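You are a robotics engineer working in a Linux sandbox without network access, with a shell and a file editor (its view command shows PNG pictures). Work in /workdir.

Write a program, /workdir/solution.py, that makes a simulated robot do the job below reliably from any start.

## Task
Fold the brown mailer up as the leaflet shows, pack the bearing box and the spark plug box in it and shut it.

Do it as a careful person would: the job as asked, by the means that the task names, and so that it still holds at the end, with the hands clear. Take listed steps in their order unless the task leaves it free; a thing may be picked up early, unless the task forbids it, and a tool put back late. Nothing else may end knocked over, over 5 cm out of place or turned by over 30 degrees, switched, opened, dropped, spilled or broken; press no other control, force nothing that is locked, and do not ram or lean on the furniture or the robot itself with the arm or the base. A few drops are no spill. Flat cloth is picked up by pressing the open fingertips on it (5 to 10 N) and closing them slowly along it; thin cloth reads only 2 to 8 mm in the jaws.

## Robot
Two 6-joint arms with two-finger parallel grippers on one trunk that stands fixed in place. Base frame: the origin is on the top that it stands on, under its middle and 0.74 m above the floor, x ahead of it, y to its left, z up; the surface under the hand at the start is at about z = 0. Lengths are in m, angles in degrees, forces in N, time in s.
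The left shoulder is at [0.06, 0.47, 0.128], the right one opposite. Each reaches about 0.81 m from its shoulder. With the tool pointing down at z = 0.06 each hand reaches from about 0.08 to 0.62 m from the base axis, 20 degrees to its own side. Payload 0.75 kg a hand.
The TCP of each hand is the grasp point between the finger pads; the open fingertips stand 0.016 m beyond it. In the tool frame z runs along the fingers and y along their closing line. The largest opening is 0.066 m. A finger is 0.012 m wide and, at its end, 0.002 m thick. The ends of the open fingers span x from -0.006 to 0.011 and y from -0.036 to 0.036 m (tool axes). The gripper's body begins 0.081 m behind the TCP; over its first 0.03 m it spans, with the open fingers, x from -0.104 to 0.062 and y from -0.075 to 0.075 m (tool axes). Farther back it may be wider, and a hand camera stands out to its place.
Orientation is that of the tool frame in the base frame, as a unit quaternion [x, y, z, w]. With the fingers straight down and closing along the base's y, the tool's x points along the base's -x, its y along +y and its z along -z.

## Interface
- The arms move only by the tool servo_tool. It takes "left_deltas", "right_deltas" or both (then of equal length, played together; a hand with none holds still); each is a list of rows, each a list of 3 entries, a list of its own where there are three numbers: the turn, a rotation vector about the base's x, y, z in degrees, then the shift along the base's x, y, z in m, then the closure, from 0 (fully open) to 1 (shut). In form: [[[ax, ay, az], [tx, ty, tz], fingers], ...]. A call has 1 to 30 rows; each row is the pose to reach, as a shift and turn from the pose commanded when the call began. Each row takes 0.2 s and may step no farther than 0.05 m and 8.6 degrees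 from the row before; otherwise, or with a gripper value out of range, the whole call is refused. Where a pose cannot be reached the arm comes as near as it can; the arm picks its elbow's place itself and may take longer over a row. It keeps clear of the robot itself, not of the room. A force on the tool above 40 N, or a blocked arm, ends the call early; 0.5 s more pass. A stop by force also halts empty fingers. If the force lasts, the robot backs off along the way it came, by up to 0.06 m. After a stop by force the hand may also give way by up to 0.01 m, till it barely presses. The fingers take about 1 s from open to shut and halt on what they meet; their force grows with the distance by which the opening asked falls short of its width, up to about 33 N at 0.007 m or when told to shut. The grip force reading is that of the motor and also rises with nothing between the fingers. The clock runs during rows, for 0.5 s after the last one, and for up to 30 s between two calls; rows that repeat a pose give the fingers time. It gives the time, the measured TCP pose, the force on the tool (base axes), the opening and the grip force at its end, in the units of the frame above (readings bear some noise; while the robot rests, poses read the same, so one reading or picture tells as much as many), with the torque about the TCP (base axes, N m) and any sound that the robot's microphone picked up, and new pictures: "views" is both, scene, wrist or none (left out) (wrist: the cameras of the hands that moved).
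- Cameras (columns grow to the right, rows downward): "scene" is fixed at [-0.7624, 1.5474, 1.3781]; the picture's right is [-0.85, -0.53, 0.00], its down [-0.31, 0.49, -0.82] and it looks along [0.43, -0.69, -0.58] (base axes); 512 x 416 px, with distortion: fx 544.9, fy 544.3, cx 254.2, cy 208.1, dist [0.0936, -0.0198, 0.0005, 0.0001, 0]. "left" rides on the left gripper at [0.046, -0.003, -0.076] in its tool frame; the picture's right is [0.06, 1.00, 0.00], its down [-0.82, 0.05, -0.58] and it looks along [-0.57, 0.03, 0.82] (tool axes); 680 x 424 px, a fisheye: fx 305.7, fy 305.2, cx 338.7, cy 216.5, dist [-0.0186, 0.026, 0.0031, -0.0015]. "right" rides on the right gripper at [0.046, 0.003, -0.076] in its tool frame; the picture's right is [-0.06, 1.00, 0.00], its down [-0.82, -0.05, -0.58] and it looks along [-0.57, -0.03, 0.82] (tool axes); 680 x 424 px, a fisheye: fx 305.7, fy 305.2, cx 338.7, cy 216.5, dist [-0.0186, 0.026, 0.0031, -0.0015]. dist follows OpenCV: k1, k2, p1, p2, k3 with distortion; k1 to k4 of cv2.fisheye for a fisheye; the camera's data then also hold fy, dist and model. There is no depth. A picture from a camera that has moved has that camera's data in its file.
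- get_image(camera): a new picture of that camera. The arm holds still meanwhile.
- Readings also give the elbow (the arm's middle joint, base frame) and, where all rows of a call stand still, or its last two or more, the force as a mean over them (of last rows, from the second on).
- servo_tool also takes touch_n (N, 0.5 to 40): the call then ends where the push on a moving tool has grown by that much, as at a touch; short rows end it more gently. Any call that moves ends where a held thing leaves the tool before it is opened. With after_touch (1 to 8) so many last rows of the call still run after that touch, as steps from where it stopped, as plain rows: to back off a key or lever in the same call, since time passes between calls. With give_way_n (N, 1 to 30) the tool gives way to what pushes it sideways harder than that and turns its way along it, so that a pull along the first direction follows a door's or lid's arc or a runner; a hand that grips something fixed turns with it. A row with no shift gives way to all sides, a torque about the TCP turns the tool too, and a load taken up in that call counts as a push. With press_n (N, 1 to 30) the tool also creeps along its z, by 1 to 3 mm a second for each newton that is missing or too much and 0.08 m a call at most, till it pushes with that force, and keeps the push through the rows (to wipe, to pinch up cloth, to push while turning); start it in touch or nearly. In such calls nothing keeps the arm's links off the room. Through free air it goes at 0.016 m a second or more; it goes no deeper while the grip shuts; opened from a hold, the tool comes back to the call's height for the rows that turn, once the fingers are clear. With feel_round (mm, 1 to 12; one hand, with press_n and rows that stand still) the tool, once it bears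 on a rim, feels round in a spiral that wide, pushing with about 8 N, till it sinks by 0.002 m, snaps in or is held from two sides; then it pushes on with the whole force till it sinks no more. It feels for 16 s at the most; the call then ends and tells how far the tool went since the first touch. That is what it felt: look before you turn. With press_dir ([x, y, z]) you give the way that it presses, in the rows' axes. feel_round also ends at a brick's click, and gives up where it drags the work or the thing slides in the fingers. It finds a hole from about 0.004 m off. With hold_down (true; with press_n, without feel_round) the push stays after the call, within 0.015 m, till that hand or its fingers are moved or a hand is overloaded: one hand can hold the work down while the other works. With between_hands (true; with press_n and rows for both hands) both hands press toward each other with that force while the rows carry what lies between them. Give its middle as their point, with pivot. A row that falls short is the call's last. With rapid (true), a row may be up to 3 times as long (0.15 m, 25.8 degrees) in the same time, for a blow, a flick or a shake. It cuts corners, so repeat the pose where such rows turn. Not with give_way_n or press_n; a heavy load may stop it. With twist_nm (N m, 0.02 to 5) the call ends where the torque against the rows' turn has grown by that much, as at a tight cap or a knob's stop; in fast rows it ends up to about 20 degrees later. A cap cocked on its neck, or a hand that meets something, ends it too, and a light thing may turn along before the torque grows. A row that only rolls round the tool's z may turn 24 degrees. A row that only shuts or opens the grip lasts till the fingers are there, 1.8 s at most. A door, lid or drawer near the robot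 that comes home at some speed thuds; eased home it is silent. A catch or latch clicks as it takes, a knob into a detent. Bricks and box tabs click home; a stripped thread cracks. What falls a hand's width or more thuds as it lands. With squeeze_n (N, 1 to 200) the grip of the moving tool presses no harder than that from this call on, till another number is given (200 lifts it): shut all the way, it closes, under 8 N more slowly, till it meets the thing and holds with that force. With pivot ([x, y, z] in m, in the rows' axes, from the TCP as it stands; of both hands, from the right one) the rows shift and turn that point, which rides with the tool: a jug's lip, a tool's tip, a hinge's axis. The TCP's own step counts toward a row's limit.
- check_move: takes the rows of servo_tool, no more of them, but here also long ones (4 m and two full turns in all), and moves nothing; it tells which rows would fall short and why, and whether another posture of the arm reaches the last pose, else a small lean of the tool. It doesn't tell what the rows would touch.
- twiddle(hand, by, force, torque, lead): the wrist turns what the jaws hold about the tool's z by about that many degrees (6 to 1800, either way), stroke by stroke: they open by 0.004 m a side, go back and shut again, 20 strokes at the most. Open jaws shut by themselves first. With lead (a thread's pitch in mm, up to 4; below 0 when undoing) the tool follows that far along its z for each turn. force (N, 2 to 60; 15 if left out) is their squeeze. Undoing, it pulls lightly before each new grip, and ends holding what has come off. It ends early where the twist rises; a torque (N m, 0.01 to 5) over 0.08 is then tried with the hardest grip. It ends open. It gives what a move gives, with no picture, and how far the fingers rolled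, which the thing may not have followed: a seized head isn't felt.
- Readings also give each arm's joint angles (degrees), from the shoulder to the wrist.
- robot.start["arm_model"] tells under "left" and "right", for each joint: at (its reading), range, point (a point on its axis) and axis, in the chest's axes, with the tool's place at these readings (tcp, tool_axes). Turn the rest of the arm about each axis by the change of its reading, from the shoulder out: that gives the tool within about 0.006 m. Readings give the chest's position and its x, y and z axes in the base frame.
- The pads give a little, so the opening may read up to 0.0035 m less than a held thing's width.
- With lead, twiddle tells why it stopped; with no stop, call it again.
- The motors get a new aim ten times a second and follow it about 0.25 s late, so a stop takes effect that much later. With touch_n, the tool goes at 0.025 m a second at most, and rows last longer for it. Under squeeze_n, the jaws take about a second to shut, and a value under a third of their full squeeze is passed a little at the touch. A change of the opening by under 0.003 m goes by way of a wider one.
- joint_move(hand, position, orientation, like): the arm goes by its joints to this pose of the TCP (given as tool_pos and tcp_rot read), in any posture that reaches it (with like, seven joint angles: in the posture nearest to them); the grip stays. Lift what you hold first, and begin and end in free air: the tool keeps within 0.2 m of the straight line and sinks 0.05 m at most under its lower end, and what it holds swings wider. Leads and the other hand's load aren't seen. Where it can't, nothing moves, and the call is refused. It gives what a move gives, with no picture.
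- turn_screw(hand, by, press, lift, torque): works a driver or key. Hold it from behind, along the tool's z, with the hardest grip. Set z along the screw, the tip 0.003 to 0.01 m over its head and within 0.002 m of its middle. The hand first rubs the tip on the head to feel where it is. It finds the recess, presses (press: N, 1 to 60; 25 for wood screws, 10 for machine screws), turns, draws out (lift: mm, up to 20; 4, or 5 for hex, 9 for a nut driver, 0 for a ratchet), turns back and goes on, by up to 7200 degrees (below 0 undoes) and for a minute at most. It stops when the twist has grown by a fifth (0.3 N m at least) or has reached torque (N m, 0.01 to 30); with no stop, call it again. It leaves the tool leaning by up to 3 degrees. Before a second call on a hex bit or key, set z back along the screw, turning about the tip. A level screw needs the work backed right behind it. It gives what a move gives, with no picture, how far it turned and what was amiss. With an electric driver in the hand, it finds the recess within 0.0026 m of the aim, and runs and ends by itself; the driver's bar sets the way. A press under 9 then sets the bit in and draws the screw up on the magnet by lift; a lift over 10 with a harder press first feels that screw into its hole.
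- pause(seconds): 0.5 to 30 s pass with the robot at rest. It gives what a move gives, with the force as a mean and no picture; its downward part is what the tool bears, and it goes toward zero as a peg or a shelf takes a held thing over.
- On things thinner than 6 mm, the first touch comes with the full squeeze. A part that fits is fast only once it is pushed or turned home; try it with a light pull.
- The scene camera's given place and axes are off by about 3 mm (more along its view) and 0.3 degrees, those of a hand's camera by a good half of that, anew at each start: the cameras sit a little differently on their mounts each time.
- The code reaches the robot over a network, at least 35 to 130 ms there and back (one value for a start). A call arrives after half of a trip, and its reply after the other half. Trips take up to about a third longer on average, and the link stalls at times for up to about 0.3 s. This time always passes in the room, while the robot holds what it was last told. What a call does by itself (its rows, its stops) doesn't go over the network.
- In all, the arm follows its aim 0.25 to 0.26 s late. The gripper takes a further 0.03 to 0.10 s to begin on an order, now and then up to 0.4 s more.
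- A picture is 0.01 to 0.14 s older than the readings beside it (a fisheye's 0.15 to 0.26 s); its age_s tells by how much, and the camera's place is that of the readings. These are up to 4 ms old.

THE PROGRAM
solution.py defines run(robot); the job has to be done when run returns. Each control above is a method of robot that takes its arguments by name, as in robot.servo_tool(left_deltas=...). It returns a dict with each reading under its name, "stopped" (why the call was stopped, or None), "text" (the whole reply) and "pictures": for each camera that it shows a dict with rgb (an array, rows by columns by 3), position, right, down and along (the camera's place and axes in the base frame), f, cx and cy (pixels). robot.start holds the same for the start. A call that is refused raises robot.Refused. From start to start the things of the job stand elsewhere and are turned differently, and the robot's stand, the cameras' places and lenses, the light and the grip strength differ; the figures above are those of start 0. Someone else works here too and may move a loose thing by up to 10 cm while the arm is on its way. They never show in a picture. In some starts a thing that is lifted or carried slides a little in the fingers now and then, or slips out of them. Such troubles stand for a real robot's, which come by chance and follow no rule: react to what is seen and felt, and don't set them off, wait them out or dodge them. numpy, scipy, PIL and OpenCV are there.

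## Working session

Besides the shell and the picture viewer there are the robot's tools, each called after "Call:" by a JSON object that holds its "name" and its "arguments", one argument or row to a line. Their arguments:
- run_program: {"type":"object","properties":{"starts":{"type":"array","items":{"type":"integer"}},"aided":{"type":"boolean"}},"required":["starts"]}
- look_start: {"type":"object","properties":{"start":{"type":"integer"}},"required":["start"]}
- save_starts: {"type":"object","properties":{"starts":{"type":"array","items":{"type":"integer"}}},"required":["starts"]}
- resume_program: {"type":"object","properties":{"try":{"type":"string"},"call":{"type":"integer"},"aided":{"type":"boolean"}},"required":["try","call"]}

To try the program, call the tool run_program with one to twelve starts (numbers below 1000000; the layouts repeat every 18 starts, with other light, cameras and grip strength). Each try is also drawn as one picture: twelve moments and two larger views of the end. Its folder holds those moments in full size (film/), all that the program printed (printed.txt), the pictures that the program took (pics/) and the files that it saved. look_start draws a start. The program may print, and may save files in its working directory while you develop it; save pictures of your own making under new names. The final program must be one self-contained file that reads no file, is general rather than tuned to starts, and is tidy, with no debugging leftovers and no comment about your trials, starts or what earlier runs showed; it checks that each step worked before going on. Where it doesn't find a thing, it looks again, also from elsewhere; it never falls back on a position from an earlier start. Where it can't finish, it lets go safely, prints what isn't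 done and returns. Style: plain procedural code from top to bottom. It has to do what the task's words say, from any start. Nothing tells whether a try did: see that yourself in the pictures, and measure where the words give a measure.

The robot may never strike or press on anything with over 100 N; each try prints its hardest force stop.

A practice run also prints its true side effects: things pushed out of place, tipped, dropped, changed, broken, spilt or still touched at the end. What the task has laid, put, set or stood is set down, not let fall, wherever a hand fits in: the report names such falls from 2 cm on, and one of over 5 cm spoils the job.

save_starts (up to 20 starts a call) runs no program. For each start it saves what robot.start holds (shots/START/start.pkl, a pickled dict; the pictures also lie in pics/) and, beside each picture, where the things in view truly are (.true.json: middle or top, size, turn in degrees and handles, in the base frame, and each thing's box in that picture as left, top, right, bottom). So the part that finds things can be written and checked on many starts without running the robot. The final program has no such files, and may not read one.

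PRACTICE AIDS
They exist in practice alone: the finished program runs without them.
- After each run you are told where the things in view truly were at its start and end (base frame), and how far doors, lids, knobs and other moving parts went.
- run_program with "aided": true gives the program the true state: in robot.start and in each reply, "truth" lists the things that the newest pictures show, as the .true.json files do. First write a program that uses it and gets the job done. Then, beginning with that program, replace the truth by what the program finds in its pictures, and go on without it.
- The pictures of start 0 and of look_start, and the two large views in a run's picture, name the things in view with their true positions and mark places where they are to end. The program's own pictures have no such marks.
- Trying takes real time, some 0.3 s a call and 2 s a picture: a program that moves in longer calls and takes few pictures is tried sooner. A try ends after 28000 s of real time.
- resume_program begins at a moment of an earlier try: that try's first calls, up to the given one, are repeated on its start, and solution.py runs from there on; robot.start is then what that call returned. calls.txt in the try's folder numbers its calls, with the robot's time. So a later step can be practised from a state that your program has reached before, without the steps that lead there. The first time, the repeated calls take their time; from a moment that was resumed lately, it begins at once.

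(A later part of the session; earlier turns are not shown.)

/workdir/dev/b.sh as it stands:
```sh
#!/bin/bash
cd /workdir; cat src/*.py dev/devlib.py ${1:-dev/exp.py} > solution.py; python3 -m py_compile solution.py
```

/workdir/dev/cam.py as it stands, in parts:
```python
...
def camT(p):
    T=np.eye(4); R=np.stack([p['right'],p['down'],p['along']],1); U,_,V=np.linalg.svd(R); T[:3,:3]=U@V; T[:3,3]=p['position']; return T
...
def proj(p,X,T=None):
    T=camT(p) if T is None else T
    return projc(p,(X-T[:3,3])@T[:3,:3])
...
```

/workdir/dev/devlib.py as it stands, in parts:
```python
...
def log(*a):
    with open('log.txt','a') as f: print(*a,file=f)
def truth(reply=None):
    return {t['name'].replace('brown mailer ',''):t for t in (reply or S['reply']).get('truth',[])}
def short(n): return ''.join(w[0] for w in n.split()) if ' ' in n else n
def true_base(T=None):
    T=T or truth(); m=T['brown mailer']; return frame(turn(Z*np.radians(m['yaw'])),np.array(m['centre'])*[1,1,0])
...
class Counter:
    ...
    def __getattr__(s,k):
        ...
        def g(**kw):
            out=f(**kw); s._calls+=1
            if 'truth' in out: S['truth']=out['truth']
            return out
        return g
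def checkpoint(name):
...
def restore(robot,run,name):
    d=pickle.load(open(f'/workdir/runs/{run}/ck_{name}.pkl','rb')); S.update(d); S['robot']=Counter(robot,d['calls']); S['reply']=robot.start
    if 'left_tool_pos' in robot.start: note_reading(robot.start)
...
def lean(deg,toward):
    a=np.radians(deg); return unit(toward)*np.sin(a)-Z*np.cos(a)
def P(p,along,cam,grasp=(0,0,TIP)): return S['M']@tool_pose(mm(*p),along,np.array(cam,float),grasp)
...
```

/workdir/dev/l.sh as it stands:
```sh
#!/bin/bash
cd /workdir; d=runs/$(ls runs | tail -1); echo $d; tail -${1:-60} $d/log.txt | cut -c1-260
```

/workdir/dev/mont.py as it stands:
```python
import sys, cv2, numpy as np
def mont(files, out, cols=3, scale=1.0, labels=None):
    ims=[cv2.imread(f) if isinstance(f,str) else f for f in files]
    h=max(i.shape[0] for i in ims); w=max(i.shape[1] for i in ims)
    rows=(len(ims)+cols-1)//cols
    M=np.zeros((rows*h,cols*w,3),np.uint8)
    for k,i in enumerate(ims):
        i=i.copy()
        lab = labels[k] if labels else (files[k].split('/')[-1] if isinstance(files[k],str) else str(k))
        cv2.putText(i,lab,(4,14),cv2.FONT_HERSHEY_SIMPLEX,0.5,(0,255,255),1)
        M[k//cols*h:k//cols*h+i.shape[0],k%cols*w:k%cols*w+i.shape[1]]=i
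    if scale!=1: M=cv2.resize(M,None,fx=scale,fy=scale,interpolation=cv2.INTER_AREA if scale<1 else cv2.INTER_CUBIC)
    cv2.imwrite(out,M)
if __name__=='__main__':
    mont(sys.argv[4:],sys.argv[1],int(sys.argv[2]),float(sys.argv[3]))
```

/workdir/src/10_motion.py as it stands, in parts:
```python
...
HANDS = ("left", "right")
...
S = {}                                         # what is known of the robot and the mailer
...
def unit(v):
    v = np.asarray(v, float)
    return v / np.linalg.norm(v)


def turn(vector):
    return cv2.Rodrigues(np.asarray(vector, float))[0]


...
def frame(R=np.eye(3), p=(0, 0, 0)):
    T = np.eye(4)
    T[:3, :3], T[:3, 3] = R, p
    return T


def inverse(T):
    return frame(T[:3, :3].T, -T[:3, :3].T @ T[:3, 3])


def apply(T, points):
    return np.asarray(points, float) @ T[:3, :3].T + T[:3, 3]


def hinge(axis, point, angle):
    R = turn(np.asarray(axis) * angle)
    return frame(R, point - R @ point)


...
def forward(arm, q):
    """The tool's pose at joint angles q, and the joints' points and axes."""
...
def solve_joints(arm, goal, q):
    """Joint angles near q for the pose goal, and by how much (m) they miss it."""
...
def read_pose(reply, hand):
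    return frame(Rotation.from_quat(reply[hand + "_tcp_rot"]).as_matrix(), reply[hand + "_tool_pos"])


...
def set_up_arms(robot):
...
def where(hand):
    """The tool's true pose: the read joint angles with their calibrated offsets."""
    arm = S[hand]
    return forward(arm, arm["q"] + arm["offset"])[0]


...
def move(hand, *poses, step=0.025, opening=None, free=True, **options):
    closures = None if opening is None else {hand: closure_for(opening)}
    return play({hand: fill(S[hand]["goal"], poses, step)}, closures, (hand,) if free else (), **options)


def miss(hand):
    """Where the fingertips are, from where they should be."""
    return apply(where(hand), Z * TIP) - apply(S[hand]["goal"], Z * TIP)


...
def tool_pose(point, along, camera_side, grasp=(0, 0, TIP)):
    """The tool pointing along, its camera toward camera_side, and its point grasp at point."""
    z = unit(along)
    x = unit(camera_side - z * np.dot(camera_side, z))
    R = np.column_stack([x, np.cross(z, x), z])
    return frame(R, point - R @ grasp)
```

View /workdir/view/a.png

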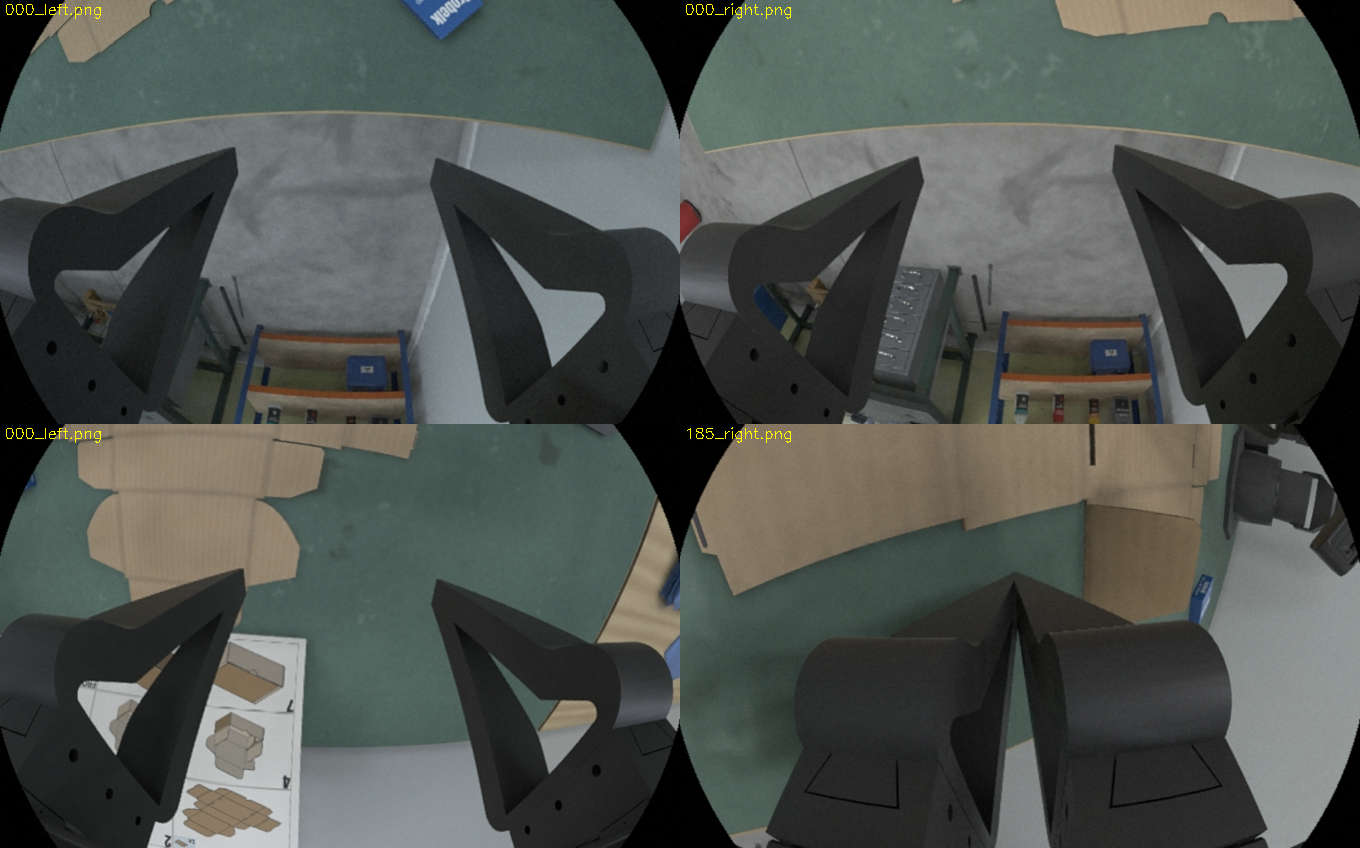

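View /workdir/runs/012_start7/film.png

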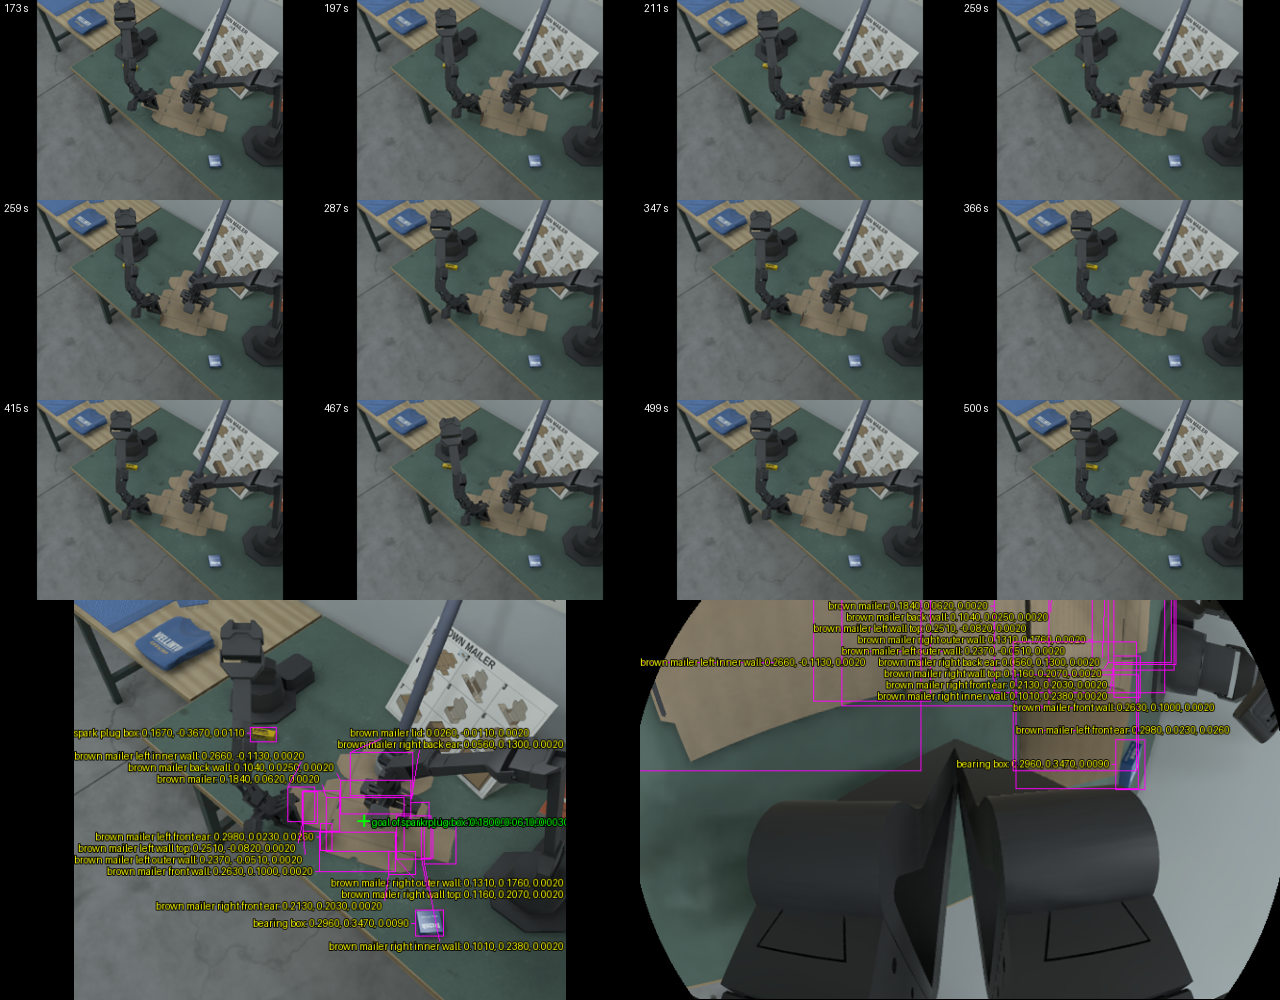

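```bash
cd /workdir && ls runs/00[345]*/pics/*.png | tr '\n' ' '; python3 dev/mont.py view/a.png 3 0.75 $(ls runs/005_start6/pics/*.png | head -9)
```

```text
runs/003_start3/pics/000_left.png runs/003_start3/pics/000_right.png runs/003_start3/pics/000_scene.png runs/003_start3/pics/002_right.png runs/003_start3/pics/003_right.png runs/003_start3/pics/004_right.png runs/003_start3/pics/006_right.png runs/003_start3/pics/007_right.png runs/003_start3/pics/008_right.png runs/003_start3/pics/009_right.png runs/003_start3/pics/009_scene.png runs/003_start3/pics/010_left.png runs/004_start3/pics/000_left.png runs/004_start3/pics/000_right.png runs/004_start3/pics/000_scene.png runs/004_start3/pics/002_right.png runs/004_start3/pics/004_right.png runs/004_start3/pics/005_right.png runs/004_start3/pics/007_right.png runs/004_start3/pics/008_right.png runs/004_start3/pics/009_right.png runs/004_start3/pics/011_right.png runs/004_start3/pics/012_right.png runs/004_start3/pics/014_right.png runs/004_start3/pics/015_right.png runs/004_start3/pics/016_right.png runs/004_start3/pics/018_right.png runs/004_start3/pics/019_right.png runs/004_start3/pics/021_right.png runs/004_start3/pics/022_right.png runs/004_start3/pics/023_right.png runs/004_start3/pics/026_left.png runs/004_start3/pics/028_left.png runs/004_start3/pics/029_left.png runs/004_start3/pics/030_left.png runs/004_start3/pics/032_left.png runs/004_start3/pics/033_left.png runs/004_start3/pics/034_left.png runs/004_start3/pics/036_left.png runs/004_start3/pics/037_left.png runs/004_start3/pics/038_left.png runs/004_start3/pics/040_left.png runs/004_start3/pics/041_left.png runs/004_start3/pics/042_left.png runs/004_start3/pics/044_left.png runs/004_start3/pics/045_left.png runs/004_start3/pics/047_left.png runs/005_start6/pics/000_left.png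 runs/005_start6/pics/000_right.png runs/005_start6/pics/000_scene.png 
```

View /workdir/view/a.png

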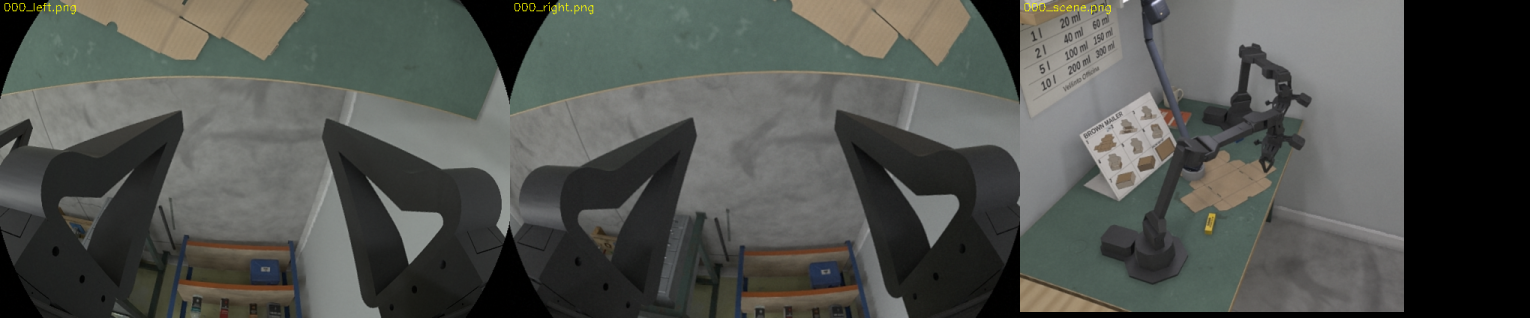

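```bash
cd /workdir && d=runs/003_start3/pics; python3 dev/mont.py view/a.png 3 0.8 $d/002_right.png $d/003_right.png $d/004_right.png $d/006_right.png $d/007_right.png $d/008_right.png $d/009_right.png $d/010_left.png
```

```text
(no output)
```

View /workdir/view/a.png

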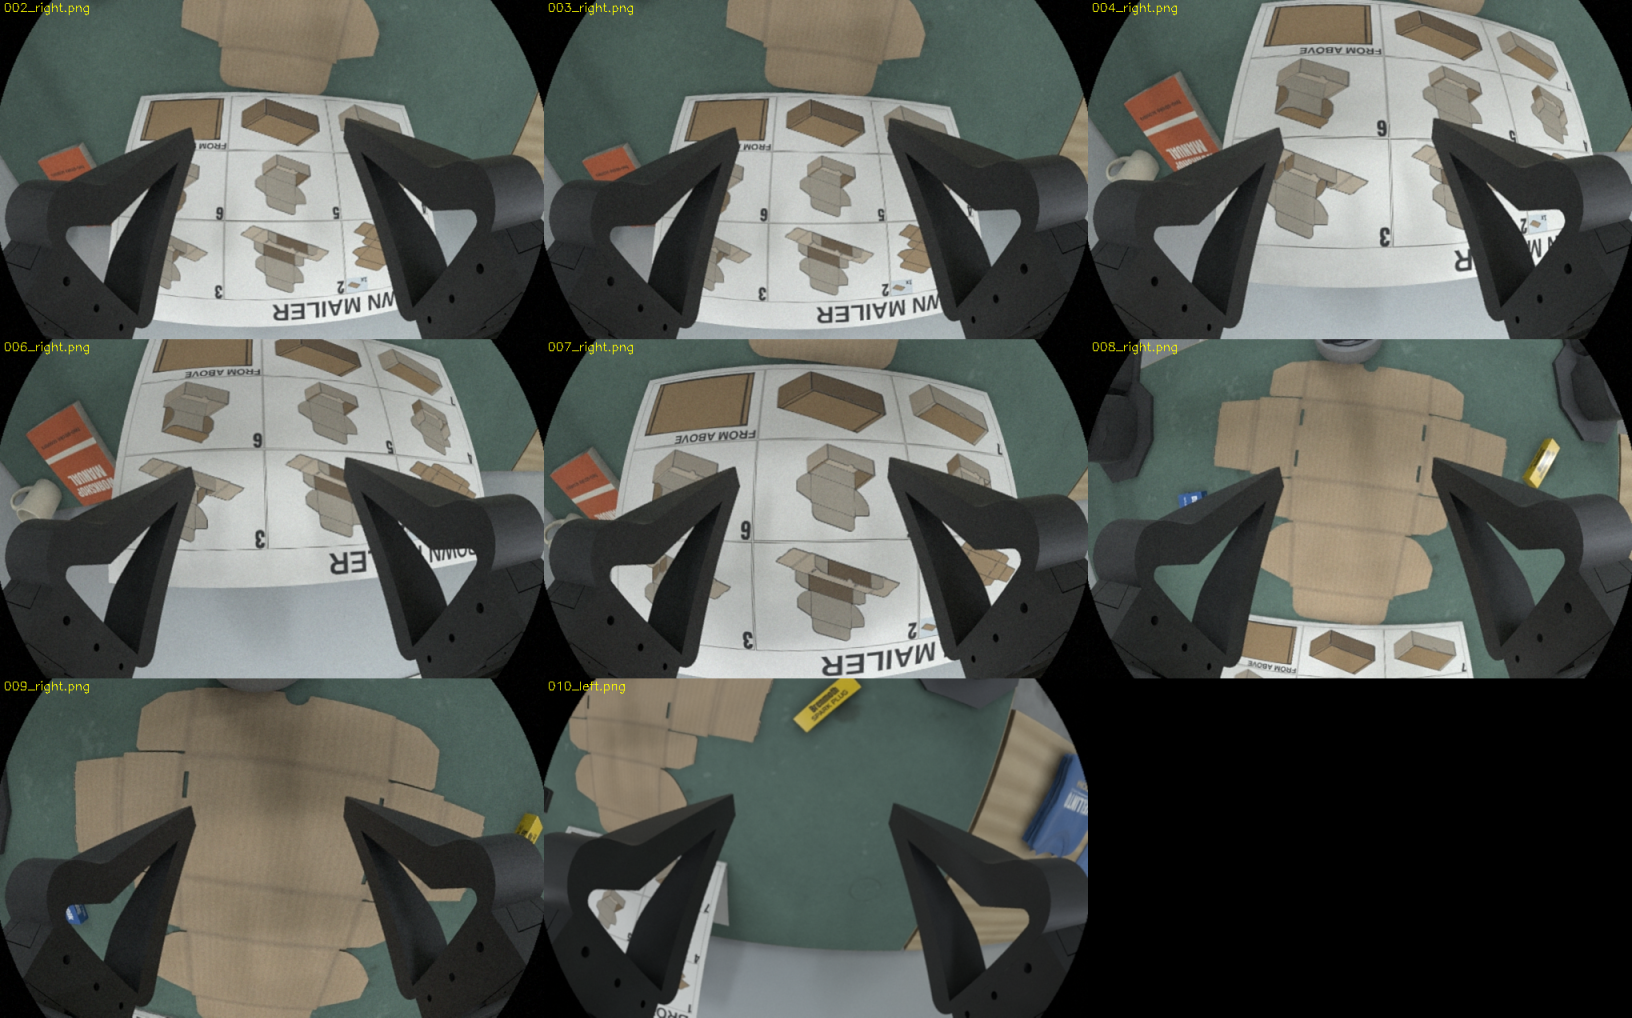

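```bash
cd /workdir && cat > dev/exp.py <<'EOF'
def run(robot):
    restore(robot,'006_start7','cal')
    out=[]
    # right camera looks at left gripper
    look=tool_pose(np.array([0.25,-0.10,0.13]),[0,0.35,-1],np.array([0,-1.,0]))
    move('right',tool_pose(np.array([0.25,-0.16,0.13]),[0,0.35,-1],np.array([-1,-0.2,0])),tool_pose(np.array([0.25,-0.12,0.13]),[0,0.6,-1],np.array([0,-1.,0])))
    for cam,op in (([-1,0,0],0),([-1,0,0],0.066),([0,1,0],0.066),([0,1,0],0),([1,0,0],0)):
        move('left',tool_pose(np.array([0.25,0.10,0.04]),[0,0,-1],np.array(cam,float)),opening=op,rest=6)
        r=S['robot'].get_image(camera='right'); out.append((r['pictures']['right'],where('left'),where('right'),read_pose(S['reply'],'right'),S['left']['opening']))
    pickle.dump(out,open('g.pkl','wb'))
    log(np.degrees(S['left']['limits']),np.degrees(S['right']['limits']))
EOF
dev/b.sh
```

```text
(no output)
```

Call:
{"name": "resume_program", "arguments": {
  "try": "runs/006_start7",
  "call": 43,
  "aided": true
}}

```text
start 7: the program ran to its end; ended at 92 s after 11 calls; force stops 0; side effects: none; picture: runs/013_start7/film.png
truly, at the start (base frame, m): brown mailer middle [0.175, 0.055, 0.002], turned 107.0 degrees; bearing box middle [0.296, 0.347, 0.009], turned -43.0 degrees; brown mailer inside top [0.171, 0.053, 0.003], turned 107.0 degrees; spark plug box middle [0.167, -0.367, 0.011], turned 121.0 degrees; brown mailer left front ear middle [0.291, -0.03, 0.002], turned to -0.0 degrees (shut 90.0, open 0.0); brown mailer left wall top middle [0.222, -0.098, 0.002], turned to 0.0 degrees (shut 90.0, open 0.0); brown mailer left inner wall middle [0.232, -0.131, 0.002], turned to 0.0 degrees (shut 90.0, open 0.0); brown mailer left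 outer wall middle [0.211, -0.065, 0.002], turned to -0.0 degrees (shut 90.0, open 0.0); brown mailer right front ear middle [0.224, 0.19, 0.002], turned to -0.0 degrees (shut 90.0, open 0.0); brown mailer front wall middle [0.259, 0.08, 0.002], turned to 0.0 degrees (shut 90.0, open 0.0); brown mailer left back ear middle [0.126, -0.081, 0.002], turned to 0.0 degrees (shut 90.0, open 0.0); brown mailer right wall top middle [0.128, 0.207, 0.002], turned to 0.0 degrees (shut 90.0, open 0.0); brown mailer right outer wall middle [0.138, 0.174, 0.002], turned to -0.0 degrees (shut 90.0, open 0.0); brown mailer right inner wall middle [0.118, 0.24, 0.002], turned to 0.0 degrees (shut 90.0, open 0.0); brown mailer back wall middle [0.09, 0.029, 0.002], turned to -0.0 degrees (shut 90.0, open 0.0); brown mailer left lid wing middle [0.038, -0.097, 0.002], turned to 0.0 degrees (shut 90.0, open 0.0)
truly, at the end (base frame, m): brown mailer middle [0.175, 0.055, 0.002], turned 107.0 degrees; bearing box middle [0.296, 0.347, 0.009], turned -43.0 degrees; brown mailer inside top [0.171, 0.053, 0.003], turned 107.0 degrees; spark plug box middle [0.167, -0.367, 0.011], turned 121.0 degrees; brown mailer front wall middle [0.259, 0.08, 0.002], turned to 0.0 degrees (shut 90.0, open 0.0); brown mailer right front ear middle [0.224, 0.19, 0.002], turned to -0.0 degrees (shut 90.0, open 0.0); brown mailer left inner wall middle [0.232, -0.131, 0.002], turned to 0.0 degrees (shut 90.0, open 0.0); brown mailer right outer wall middle [0.138, 0.174, 0.002], turned to -0.0 degrees (shut 90.0, open 0.0); brown mailer left wall top middle [0.222, -0.098, 0.002], turned to 0.0 degrees (shut 90.0, open 0.0); brown mailer left front ear middle [0.291, -0.03, 0.002], turned to -0.0 degrees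 (shut 90.0, open 0.0); brown mailer left outer wall middle [0.211, -0.065, 0.002], turned to -0.0 degrees (shut 90.0, open 0.0); brown mailer right wall top middle [0.128, 0.207, 0.002], turned to 0.0 degrees (shut 90.0, open 0.0); brown mailer back wall middle [0.09, 0.029, 0.002], turned to -0.0 degrees (shut 90.0, open 0.0); brown mailer left back ear middle [0.126, -0.081, 0.002], turned to 0.0 degrees (shut 90.0, open 0.0); brown mailer right inner wall middle [0.118, 0.24, 0.002], turned to 0.0 degrees (shut 90.0, open 0.0); brown mailer right back ear middle [0.058, 0.139, 0.002], turned to 0.0 degrees (shut 90.0, open 0.0)
truly, parts that move: brown mailer left front ear turns from 90 (shut) to 0 (open) degrees: -0 at the start, -0 to -0 on the way, -0 at the end; brown mailer left wall top turns from 90 (shut) to 0 (open) degrees: 0 at the start, 0 to 0 on the way, 0 at the end; brown mailer left inner wall turns from 90 (shut) to 0 (open) degrees: 0 at the start, 0 to 0 on the way, 0 at the end; brown mailer left outer wall turns from 90 (shut) to 0 (open) degrees: -0 at the start, -0 to -0 on the way, -0 at the end; brown mailer right front ear turns from 90 (shut) to 0 (open) degrees: -0 at the start, -0 to -0 on the way, -0 at the end; brown mailer front wall turns from 90 (shut) to 0 (open) degrees: 0 at the start, 0 to 0 on the way, 0 at the end; brown mailer left back ear turns from 90 (shut) to 0 (open) degrees: 0 at the start, 0 to 0 on the way, 0 at the end; brown mailer right wall top turns from 90 (shut) to 0 (open) degrees: 0 at the start, 0 to 0 on the way, 0 at the end
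```

```bash
cd /workdir && dev/l.sh 20; cat > dev/t5.py <<'EOF'
import sys; sys.path.insert(0,'dev')
from cam import *; from mont import mont
out=pickle.load(open('runs/013_start7/g.pkl','rb')); ims=[]
for p,L,R,Rr,op in out:
    C=R@np.linalg.inv(Rr)@camT(p); im=cv2.convertScaleAbs(p['rgb'][:,:,::-1].copy(),alpha=1.8)
    for z,c in ((-81,(0,255,255)),(-111,(255,0,255))):
        q=np.array([[-104,-75,z],[62,-75,z],[62,75,z],[-104,75,z],[-104,-75,z]])/1000
        pts=np.concatenate([np.linspace(a,b,20) for a,b in zip(q,q[1:])])@L[:3,:3].T+L[:3,3]
        cv2.polylines(im,[proj(p,pts,C).astype(np.int32)],False,c,1)
    ims.append(im)
mont(ims,'view/a.png',2,1.0)
EOF
python3 dev/t5.py
```

```text
runs/013_start7
[[-173.9 -102.9    3.1 -173.9 -103.9 -173.9]
 [ 173.9   68.9  176.9  173.9  124.9  173.9]] [[-173.9 -102.9    3.1 -173.9 -103.9 -173.9]
 [ 173.9   68.9  176.9  173.9  124.9  173.9]]
```

View /workdir/view/a.png

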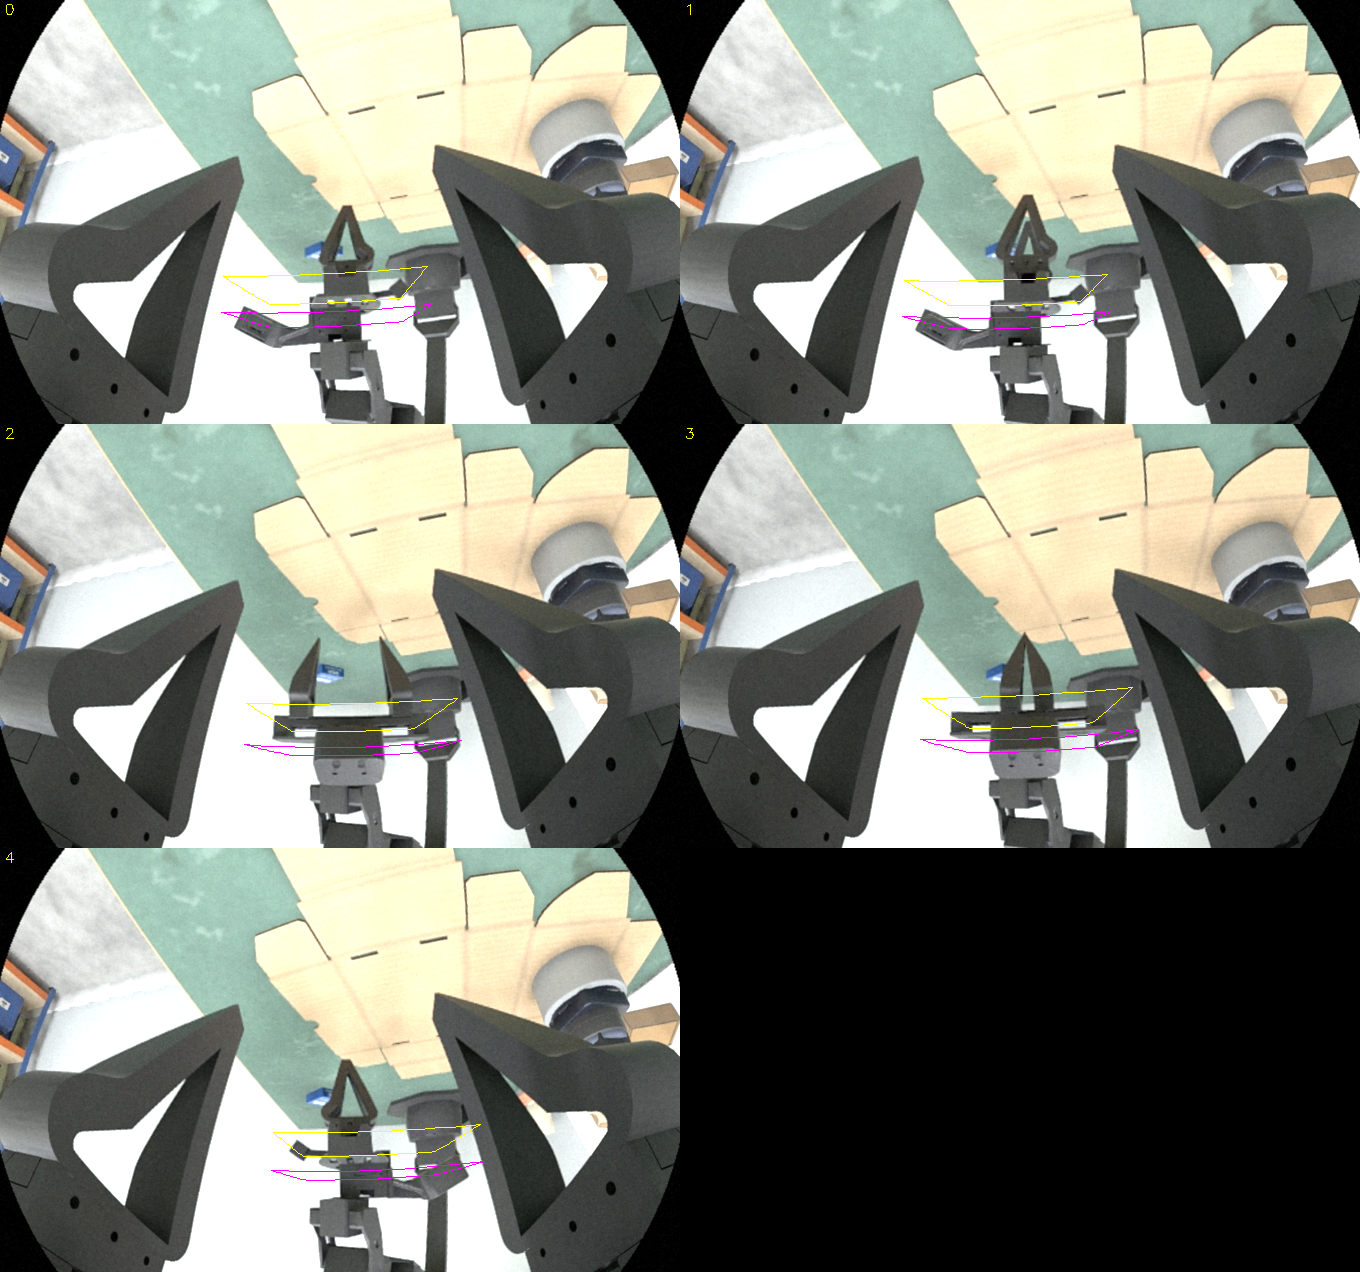

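```bash
cd /workdir && cat > dev/t5.py <<'EOF'
import sys; sys.path.insert(0,'dev')
from cam import *; from mont import mont
out=pickle.load(open('runs/013_start7/g.pkl','rb')); ims=[]
for k,ax in ((0,0),(3,1)):
    p,L,R,Rr,op=out[k]
    C=R@np.linalg.inv(Rr)@camT(p); a=np.arange(-130,110,0.4); z=np.arange(30,-210,-0.4); A,Zz=np.meshgrid(a,z)
    X=np.zeros(A.shape+(3,)); X[...,ax]=A; X[...,2]=Zz
    q=proj(p,X/1000@L[:3,:3].T+L[:3,3],C).astype(np.float32)
    im=cv2.convertScaleAbs(cv2.remap(p['rgb'][:,:,::-1].copy(),q[...,0],q[...,1],cv2.INTER_CUBIC),alpha=1.8)
    for t in range(-120,110,20):
        x=int((t+130)/0.4); cv2.line(im,(x,0),(x,600),(0,200,255),1); cv2.putText(im,str(t),(x+1,595),0,0.4,(0,0,255))
    for t in range(20,-210,-20):
        y=int((30-t)/0.4); cv2.line(im,(0,y),(600,y),(0,200,255),1); cv2.putText(im,str(t),(0,y-1),0,0.4,(0,0,255))
    ims.append(im)
mont(ims,'view/a.png',2,1.0)
EOF
python3 dev/t5.py
```

```text
(no output)
```

View /workdir/view/a.png

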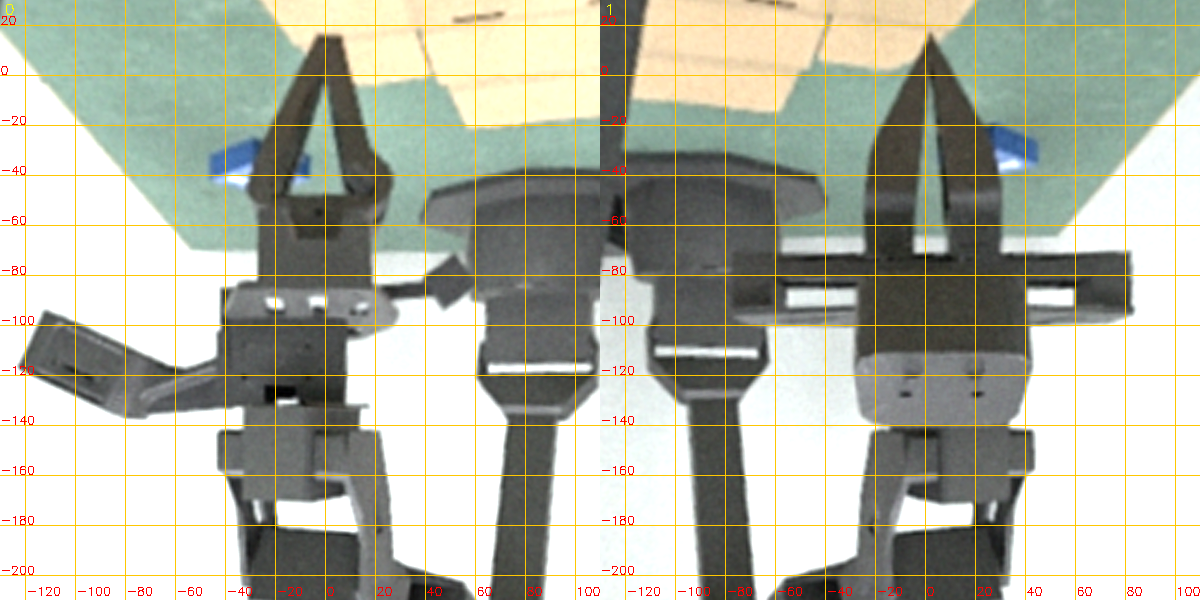

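```bash
cd /workdir && cat > src/20_mailer.py <<'EOF'


# ---------------------------------------------------------------- the mailer's shape
# Mailer frame (mm): origin under the middle of the base, u (x) to its right, v (y) toward the lid.

CARD = 3.0
SIDE = {"left": -1, "right": 1}


def mirrored(half):
    return half + [(-u, v) for u, v in half[::-1] if u]


def list_panels():
    """name: (parent, a point on the crease, the way out from the crease, outline when flat)."""
    panels = {
        "base": (None, (0, 0), (1, 0), mirrored([(93.3, -56.5), (93.3, 56.5)])),
        "front wall": ("base", (0, -56.5), (0, -1),
                       mirrored([(0, -109.5), (7, -112.5), (10, -119.5), (90, -119.5), (90, -56.5)])),
        "back wall": ("base", (0, 56.5), (0, 1), mirrored([(90, 56.5), (90, 119.6)])),
        "lid": ("back wall", (0, 119.6), (0, 1), mirrored([(82.1, 119.6), (82.1, 229.2)])),
        "tuck flap": ("lid", (0, 229.2), (0, 1),
                      mirrored([(77.5, 229.2), (77.5, 266), (75, 276), (68, 283), (58, 285.8)]))}
    ear = [(90, 59.5), (142.5, 60), (142.5, 101), (115.5, 116), (90, 117.5)]
    wing = [(82.1, 121), (86, 121), (95, 124), (108, 133), (122, 149), (136.5, 171), (136.5, 203), (82.1, 222)]
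    inner = [(163.2, 54), (224.5, 51), (224.5, 41), (227, 39), (227, 21), (224.5, 19)]
    for side, s in SIDE.items():
        for name, parent, crease, outline in (
                ("front ear", "front wall", 90, [(u, -v) for u, v in ear]),
                ("back ear", "back wall", 90, ear),
                ("lid wing", "lid", 82.1, wing),
                ("outer wall", "base", 93.3, [(93.3, -58), (156.3, -58), (156.3, 58), (93.3, 58)]),
                ("wall top", side + " outer wall", 156.3, [(156.3, -55), (163.2, -54), (163.2, 54), (156.3, 55)]),
                ("inner wall", side + " wall top", 163.2, [(u, -v) for u, v in inner] + inner[::-1])):
            panels[side + " " + name] = (parent, (s * crease, 0), (s, 0), [(s * u, v) for u, v in outline][::s])
    return panels


PANELS = list_panels()


def panel_frames(angles):
    """For each panel, the move (mm) from its place in the flat blank to its place at these angles (degrees)."""
    frames = {}
    for name, (parent, point, out, _) in PANELS.items():
        axis = np.array([out[1], -out[0], 0.0])
        bend = hinge(axis, np.array([*point, CARD / 2]), np.radians(angles.get(name, 0)))
        frames[name] = frames[parent] @ bend if parent else np.eye(4)
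    return frames
EOF
cat > dev/viz.py <<'EOF'
# DEV: clearance + drawing (mm, mailer frame)
from scipy.spatial import ConvexHull
def _box(x,y,z): return np.array([(a,b,c) for a in x for b in y for c in z],float)
def grip_parts(o):
    P_={}
    for s in (1,-1):
        f=np.concatenate([_box(x,[s*(o/2+y[0]),s*(o/2+y[1])],[z]) for z,x,y in ((16,(-3,8.5),(0,2)),(-20,(-17,15),(3.5,19)),(-45,(-26,22),(6,25)))])
        P_['finger%+d'%s]=f; P_['root%+d'%s]=_box((-26,27),(s*(o/2+6),s*(o/2+25)),(-36,-81))
    P_.update(rail=_box((-28,25),(-75,75),(-102,-81)),motor=_box((-40,15),(-30,30),(-135,-95)),bracket=_box((-112,-40),(-22,22),(-135,-97)),cam=_box((25,62),(-13,13),(-93,-73)),wrist=_box((-38,38),(-38,38),(-225,-135)))
    return P_
def to_mm(T):
    T=inverse(S['M'])@T; T[:3,3]*=1000; return T
def _rod(a,b,r):
    z=unit(b-a); x=unit(np.cross(z,[0.3,0.2,1])); y=np.cross(z,x)
    return np.array([p+r*(np.cos(t)*x+np.sin(t)*y) for p in (a,b) for t in np.arange(8)*np.pi/4])
def arm_solids(hand,pose=None,opening=None):
    arm=S[hand]; q=arm['q']+arm['offset']; bad=0
    if pose is not None: q,bad=solve_joints(arm,pose,q)
    T,pts,_=forward(arm,q); o=(arm['opening'] if opening is None else opening)*1000
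    G={k:apply(to_mm(T),v) for k,v in grip_parts(o).items()}; pts=apply(inverse(S['M']),pts)*1000
    G['forearm']=_rod(pts[2],pts[4],28)
    return G,q,bad
def mailer_solids(ang):
    F=panel_frames(ang); return {n:apply(F[n],[(u,v,z) for z in (0,3) for u,v in PANELS[n][3]]) for n in PANELS}
def mast_solids():
    f=lambda p:apply(inverse(S['M']),p)*1000
    return {'mastfoot':_rod(f([0,0,0.004]),f([0,0,0.09]),48),'mast':_rod(f([0,0,0.09]),f([-0.08,0,0.5]),30)}
def _hull(P_):
    h=ConvexHull(P_); E=set()
    for i,(s,nb) in enumerate(zip(h.simplices,h.neighbors)):
        for k in range(3):
            if h.equations[i,:3]@h.equations[nb[k],:3]<0.9999: E.add(tuple(sorted(np.delete(s,k))))
    pts=np.concatenate([np.linspace(P_[a],P_[b],int(np.linalg.norm(P_[a]-P_[b])/4)+2) for a,b in E])
    return h,pts,E
def gaps(A,B,lim=15):
    HA={k:_hull(v) for k,v in A.items()}; HB={k:_hull(v) for k,v in B.items()}; out={}
    sd=lambda h,p:(p@h.equations[:,:3].T+h.equations[:,3]).max(1).min()
    for b,(hb,pb,_) in HB.items():
        d,a=min((min(sd(ha,pb),sd(hb,pa)),a) for a,(ha,pa,_) in HA.items())
        if d<lim: out[b]=f'{a}:{d:.0f}'
    return out
def clear(hand,pose,opening,ang,other=None,lim=12):
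    G,q,bad=arm_solids(hand,pose,opening); B={**mailer_solids(ang),**mast_solids()}
    if other: B.update({'o_'+k:v for k,v in arm_solids(*other)[0].items()})
    low=min((v[:,2].min(),k) for k,v in G.items() if 'finger' not in k)
    return f"q={np.degrees(q).round()} {'UNREACH %.0f'%(bad*1000) if bad>1e-3 else ''} low={low[1]}:{low[0]:.0f} {gaps(G,B,lim)}"
def draw(groups,views=((0,0),(90,0),(-35,35)),size=420,span=420,centre=(0,20,90),label=''):
    ims=[]
    for az,el in views:
        a,e=np.radians([az,el]); r=np.array([np.cos(a),np.sin(a),0]); f=np.array([-np.sin(a)*np.cos(e),np.cos(a)*np.cos(e),-np.sin(e)]); up=np.cross(r,f)
        im=np.full((size,size,3),245,np.uint8); zb=np.full((size,size),1e9); k=size/span; yy,xx=np.mgrid[:size,:size]
        pr=lambda p:np.c_[(p-centre)@r*k+size/2,size/2-(p-centre)@up*k,(p-centre)@f]
        for G,col in groups:
            for P_ in G.values():
                h=ConvexHull(P_); Q=pr(P_)
                for s,eq in zip(h.simplices,h.equations):
                    if eq[:3]@f>-1e-3: continue
                    m=np.zeros((size,size),np.uint8); cv2.fillConvexPoly(m,(Q[s,:2]*16).astype(np.int32),1,8,4); m=m>0
                    c=np.linalg.lstsq(np.c_[Q[s,:2],np.ones(3)],Q[s,2],rcond=None)[0]; z=np.clip(c[0]*xx[m]+c[1]*yy[m]+c[2],Q[s,2].min(),Q[s,2].max())
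                    w=z<zb[m]; Y_,X_=yy[m][w],xx[m][w]; zb[Y_,X_]=z[w]; im[Y_,X_]=np.array(col)*(0.6+0.4*abs(eq[:3]@unit([0.3,-0.5,0.8])))
        edge=(np.abs(cv2.Laplacian(np.minimum(zb,900),cv2.CV_64F))>5); im[edge]=im[edge]//2
        if el==0: y=int(size/2+centre[2]*k); im[y,:]=(0,120,0)
        ims.append(im)
    im=np.hstack(ims); cv2.putText(im,label,(4,14),0,0.5,(0,0,200)); return im
def picture(ang,L=(None,None),R=(None,None),**kw):
    return draw([(mailer_solids(ang),(110,170,225)),(arm_solids('left',*L)[0],(220,150,150)),(arm_solids('right',*R)[0],(150,150,220)),(mast_solids(),(170,170,170))],**kw)
EOF
cat >> dev/devlib.py <<'EOF'
def true_angles():
    A=S.setdefault('tang',{})
    for t in S.get('truth',[]):
        if 'now' in t: A[t['name'].replace('brown mailer ','')]=t['now']
    return A
def keep(tag):
    "record state for later drawing"
    K=S.setdefault('_keep',[]) if False else KEEP
    K.append(dict(tag=tag,M=S['M'].copy(),ang=dict(true_angles()),arms={h:dict(S[h]) for h in HANDS})); pickle.dump(K,open('keep.pkl','wb'))
KEEP=[]
def look_truth(tag='',cams=('scene',)):
    T={}
    for c in cams: T.update(truth(S['robot'].get_image(camera=c))); true_angles()
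    if 'brown mailer' in T:
        m=T['brown mailer']; S['M']=true_base(T)
    m=T.get('brown mailer',{})
    log(f"{tag} n={S['robot']._calls} t={S['reply']['time']}",m.get('centre'),m.get('yaw'),m.get('tilt'),' '.join(f"{short(n)}={t['now']:.0f}" for n,t in sorted(T.items()) if 'now' in t and abs(t['now'])>1.5),'|',*[f"{h[0]}:{miss(h)*1000}" for h in HANDS],*SOUND); SOUND.clear(); keep(tag)
SOUND=[]
EOF
python3 - <<'EOF'
import re
s=open('/workdir/dev/devlib.py').read()
s=s.replace("            if 'truth' in out: S['truth']=out['truth']\n","            if 'truth' in out: S['truth']=out['truth']\n            SOUND.extend(f'{k}:{v}' for k,v in out.items() if 'sound' in k or 'heard' in k)\n")
open('/workdir/dev/devlib.py','w').write(s)
EOF
cat > dev/off.py <<'EOF'
# offline environment: from off import *
import glob
for f in sorted(glob.glob('/workdir/src/*.py'))+['/workdir/dev/devlib.py','/workdir/dev/viz.py']: exec(compile(open(f).read(),f,'exec'))
class _R: start=pickle.load(open('/workdir/shots/3/start.pkl','rb'))
set_up_arms(_R); S['M']=frame(turn(-Z*np.pi/2),[0.17,0,0])
def lastrun(): return sorted(glob.glob('/workdir/runs/*'))[-1]
EOF
cat > dev/k.py <<'EOF'
# draw kept states: k.py cols idx...
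from off import *
K=pickle.load(open(lastrun()+'/keep.pkl','rb')); ims=[]
for i in sys.argv[2:]:
    k=K[int(i)] if i.lstrip('-').isdigit() else [k for k in K if k['tag']==i][-1]; S.update(k['arms']); S['M']=k['M']
    ims.append(picture(k['ang'],label=k['tag'],size=330))
    for h in HANDS: print(k['tag'],h,clear(h,None,None,k['ang'],('left' if h=='right' else 'right',),5))
c=int(sys.argv[1]); ims+=[ims[0]*0]*(-len(ims)%c)
cv2.imwrite('/workdir/view/a.png',np.vstack([np.hstack(ims[i:i+c]) for i in range(0,len(ims),c)]))
EOF
cat > dev/t6.py <<'EOF'
from off import *
A={'front wall':90,'back wall':90,'left front ear':90,'left back ear':90,'left outer wall':90,'left wall top':90,'left inner wall':90,'right front ear':60}
L=(P((-30,0,3),lean(20,X),Y),0.066); R=(P((150,0,20),lean(40,-X),Y),0)
print(clear('left',*L,A,('right',*R)))
cv2.imwrite('/workdir/view/a.png',picture(A,L,R))
EOF
cd dev && time python3 t6.py
```

```text
q=[ 73.  18. 111.  11.  32. 174.] UNREACH 249 low=root-1:37 {'base': 'finger-1:-1', 'front wall': 'root+1:-6', 'back wall': 'root-1:-6', 'lid': 'rail:-9', 'tuck flap': 'wrist:6', 'left back ear': 'root-1:-6', 'left lid wing': 'rail:-9', 'left outer wall': 'root-1:-5', 'left wall top': 'root-1:-8', 'left inner wall': 'root-1:-8'}
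real	0m0.997s
user	0m0.924s
sys	0m0.094s
```

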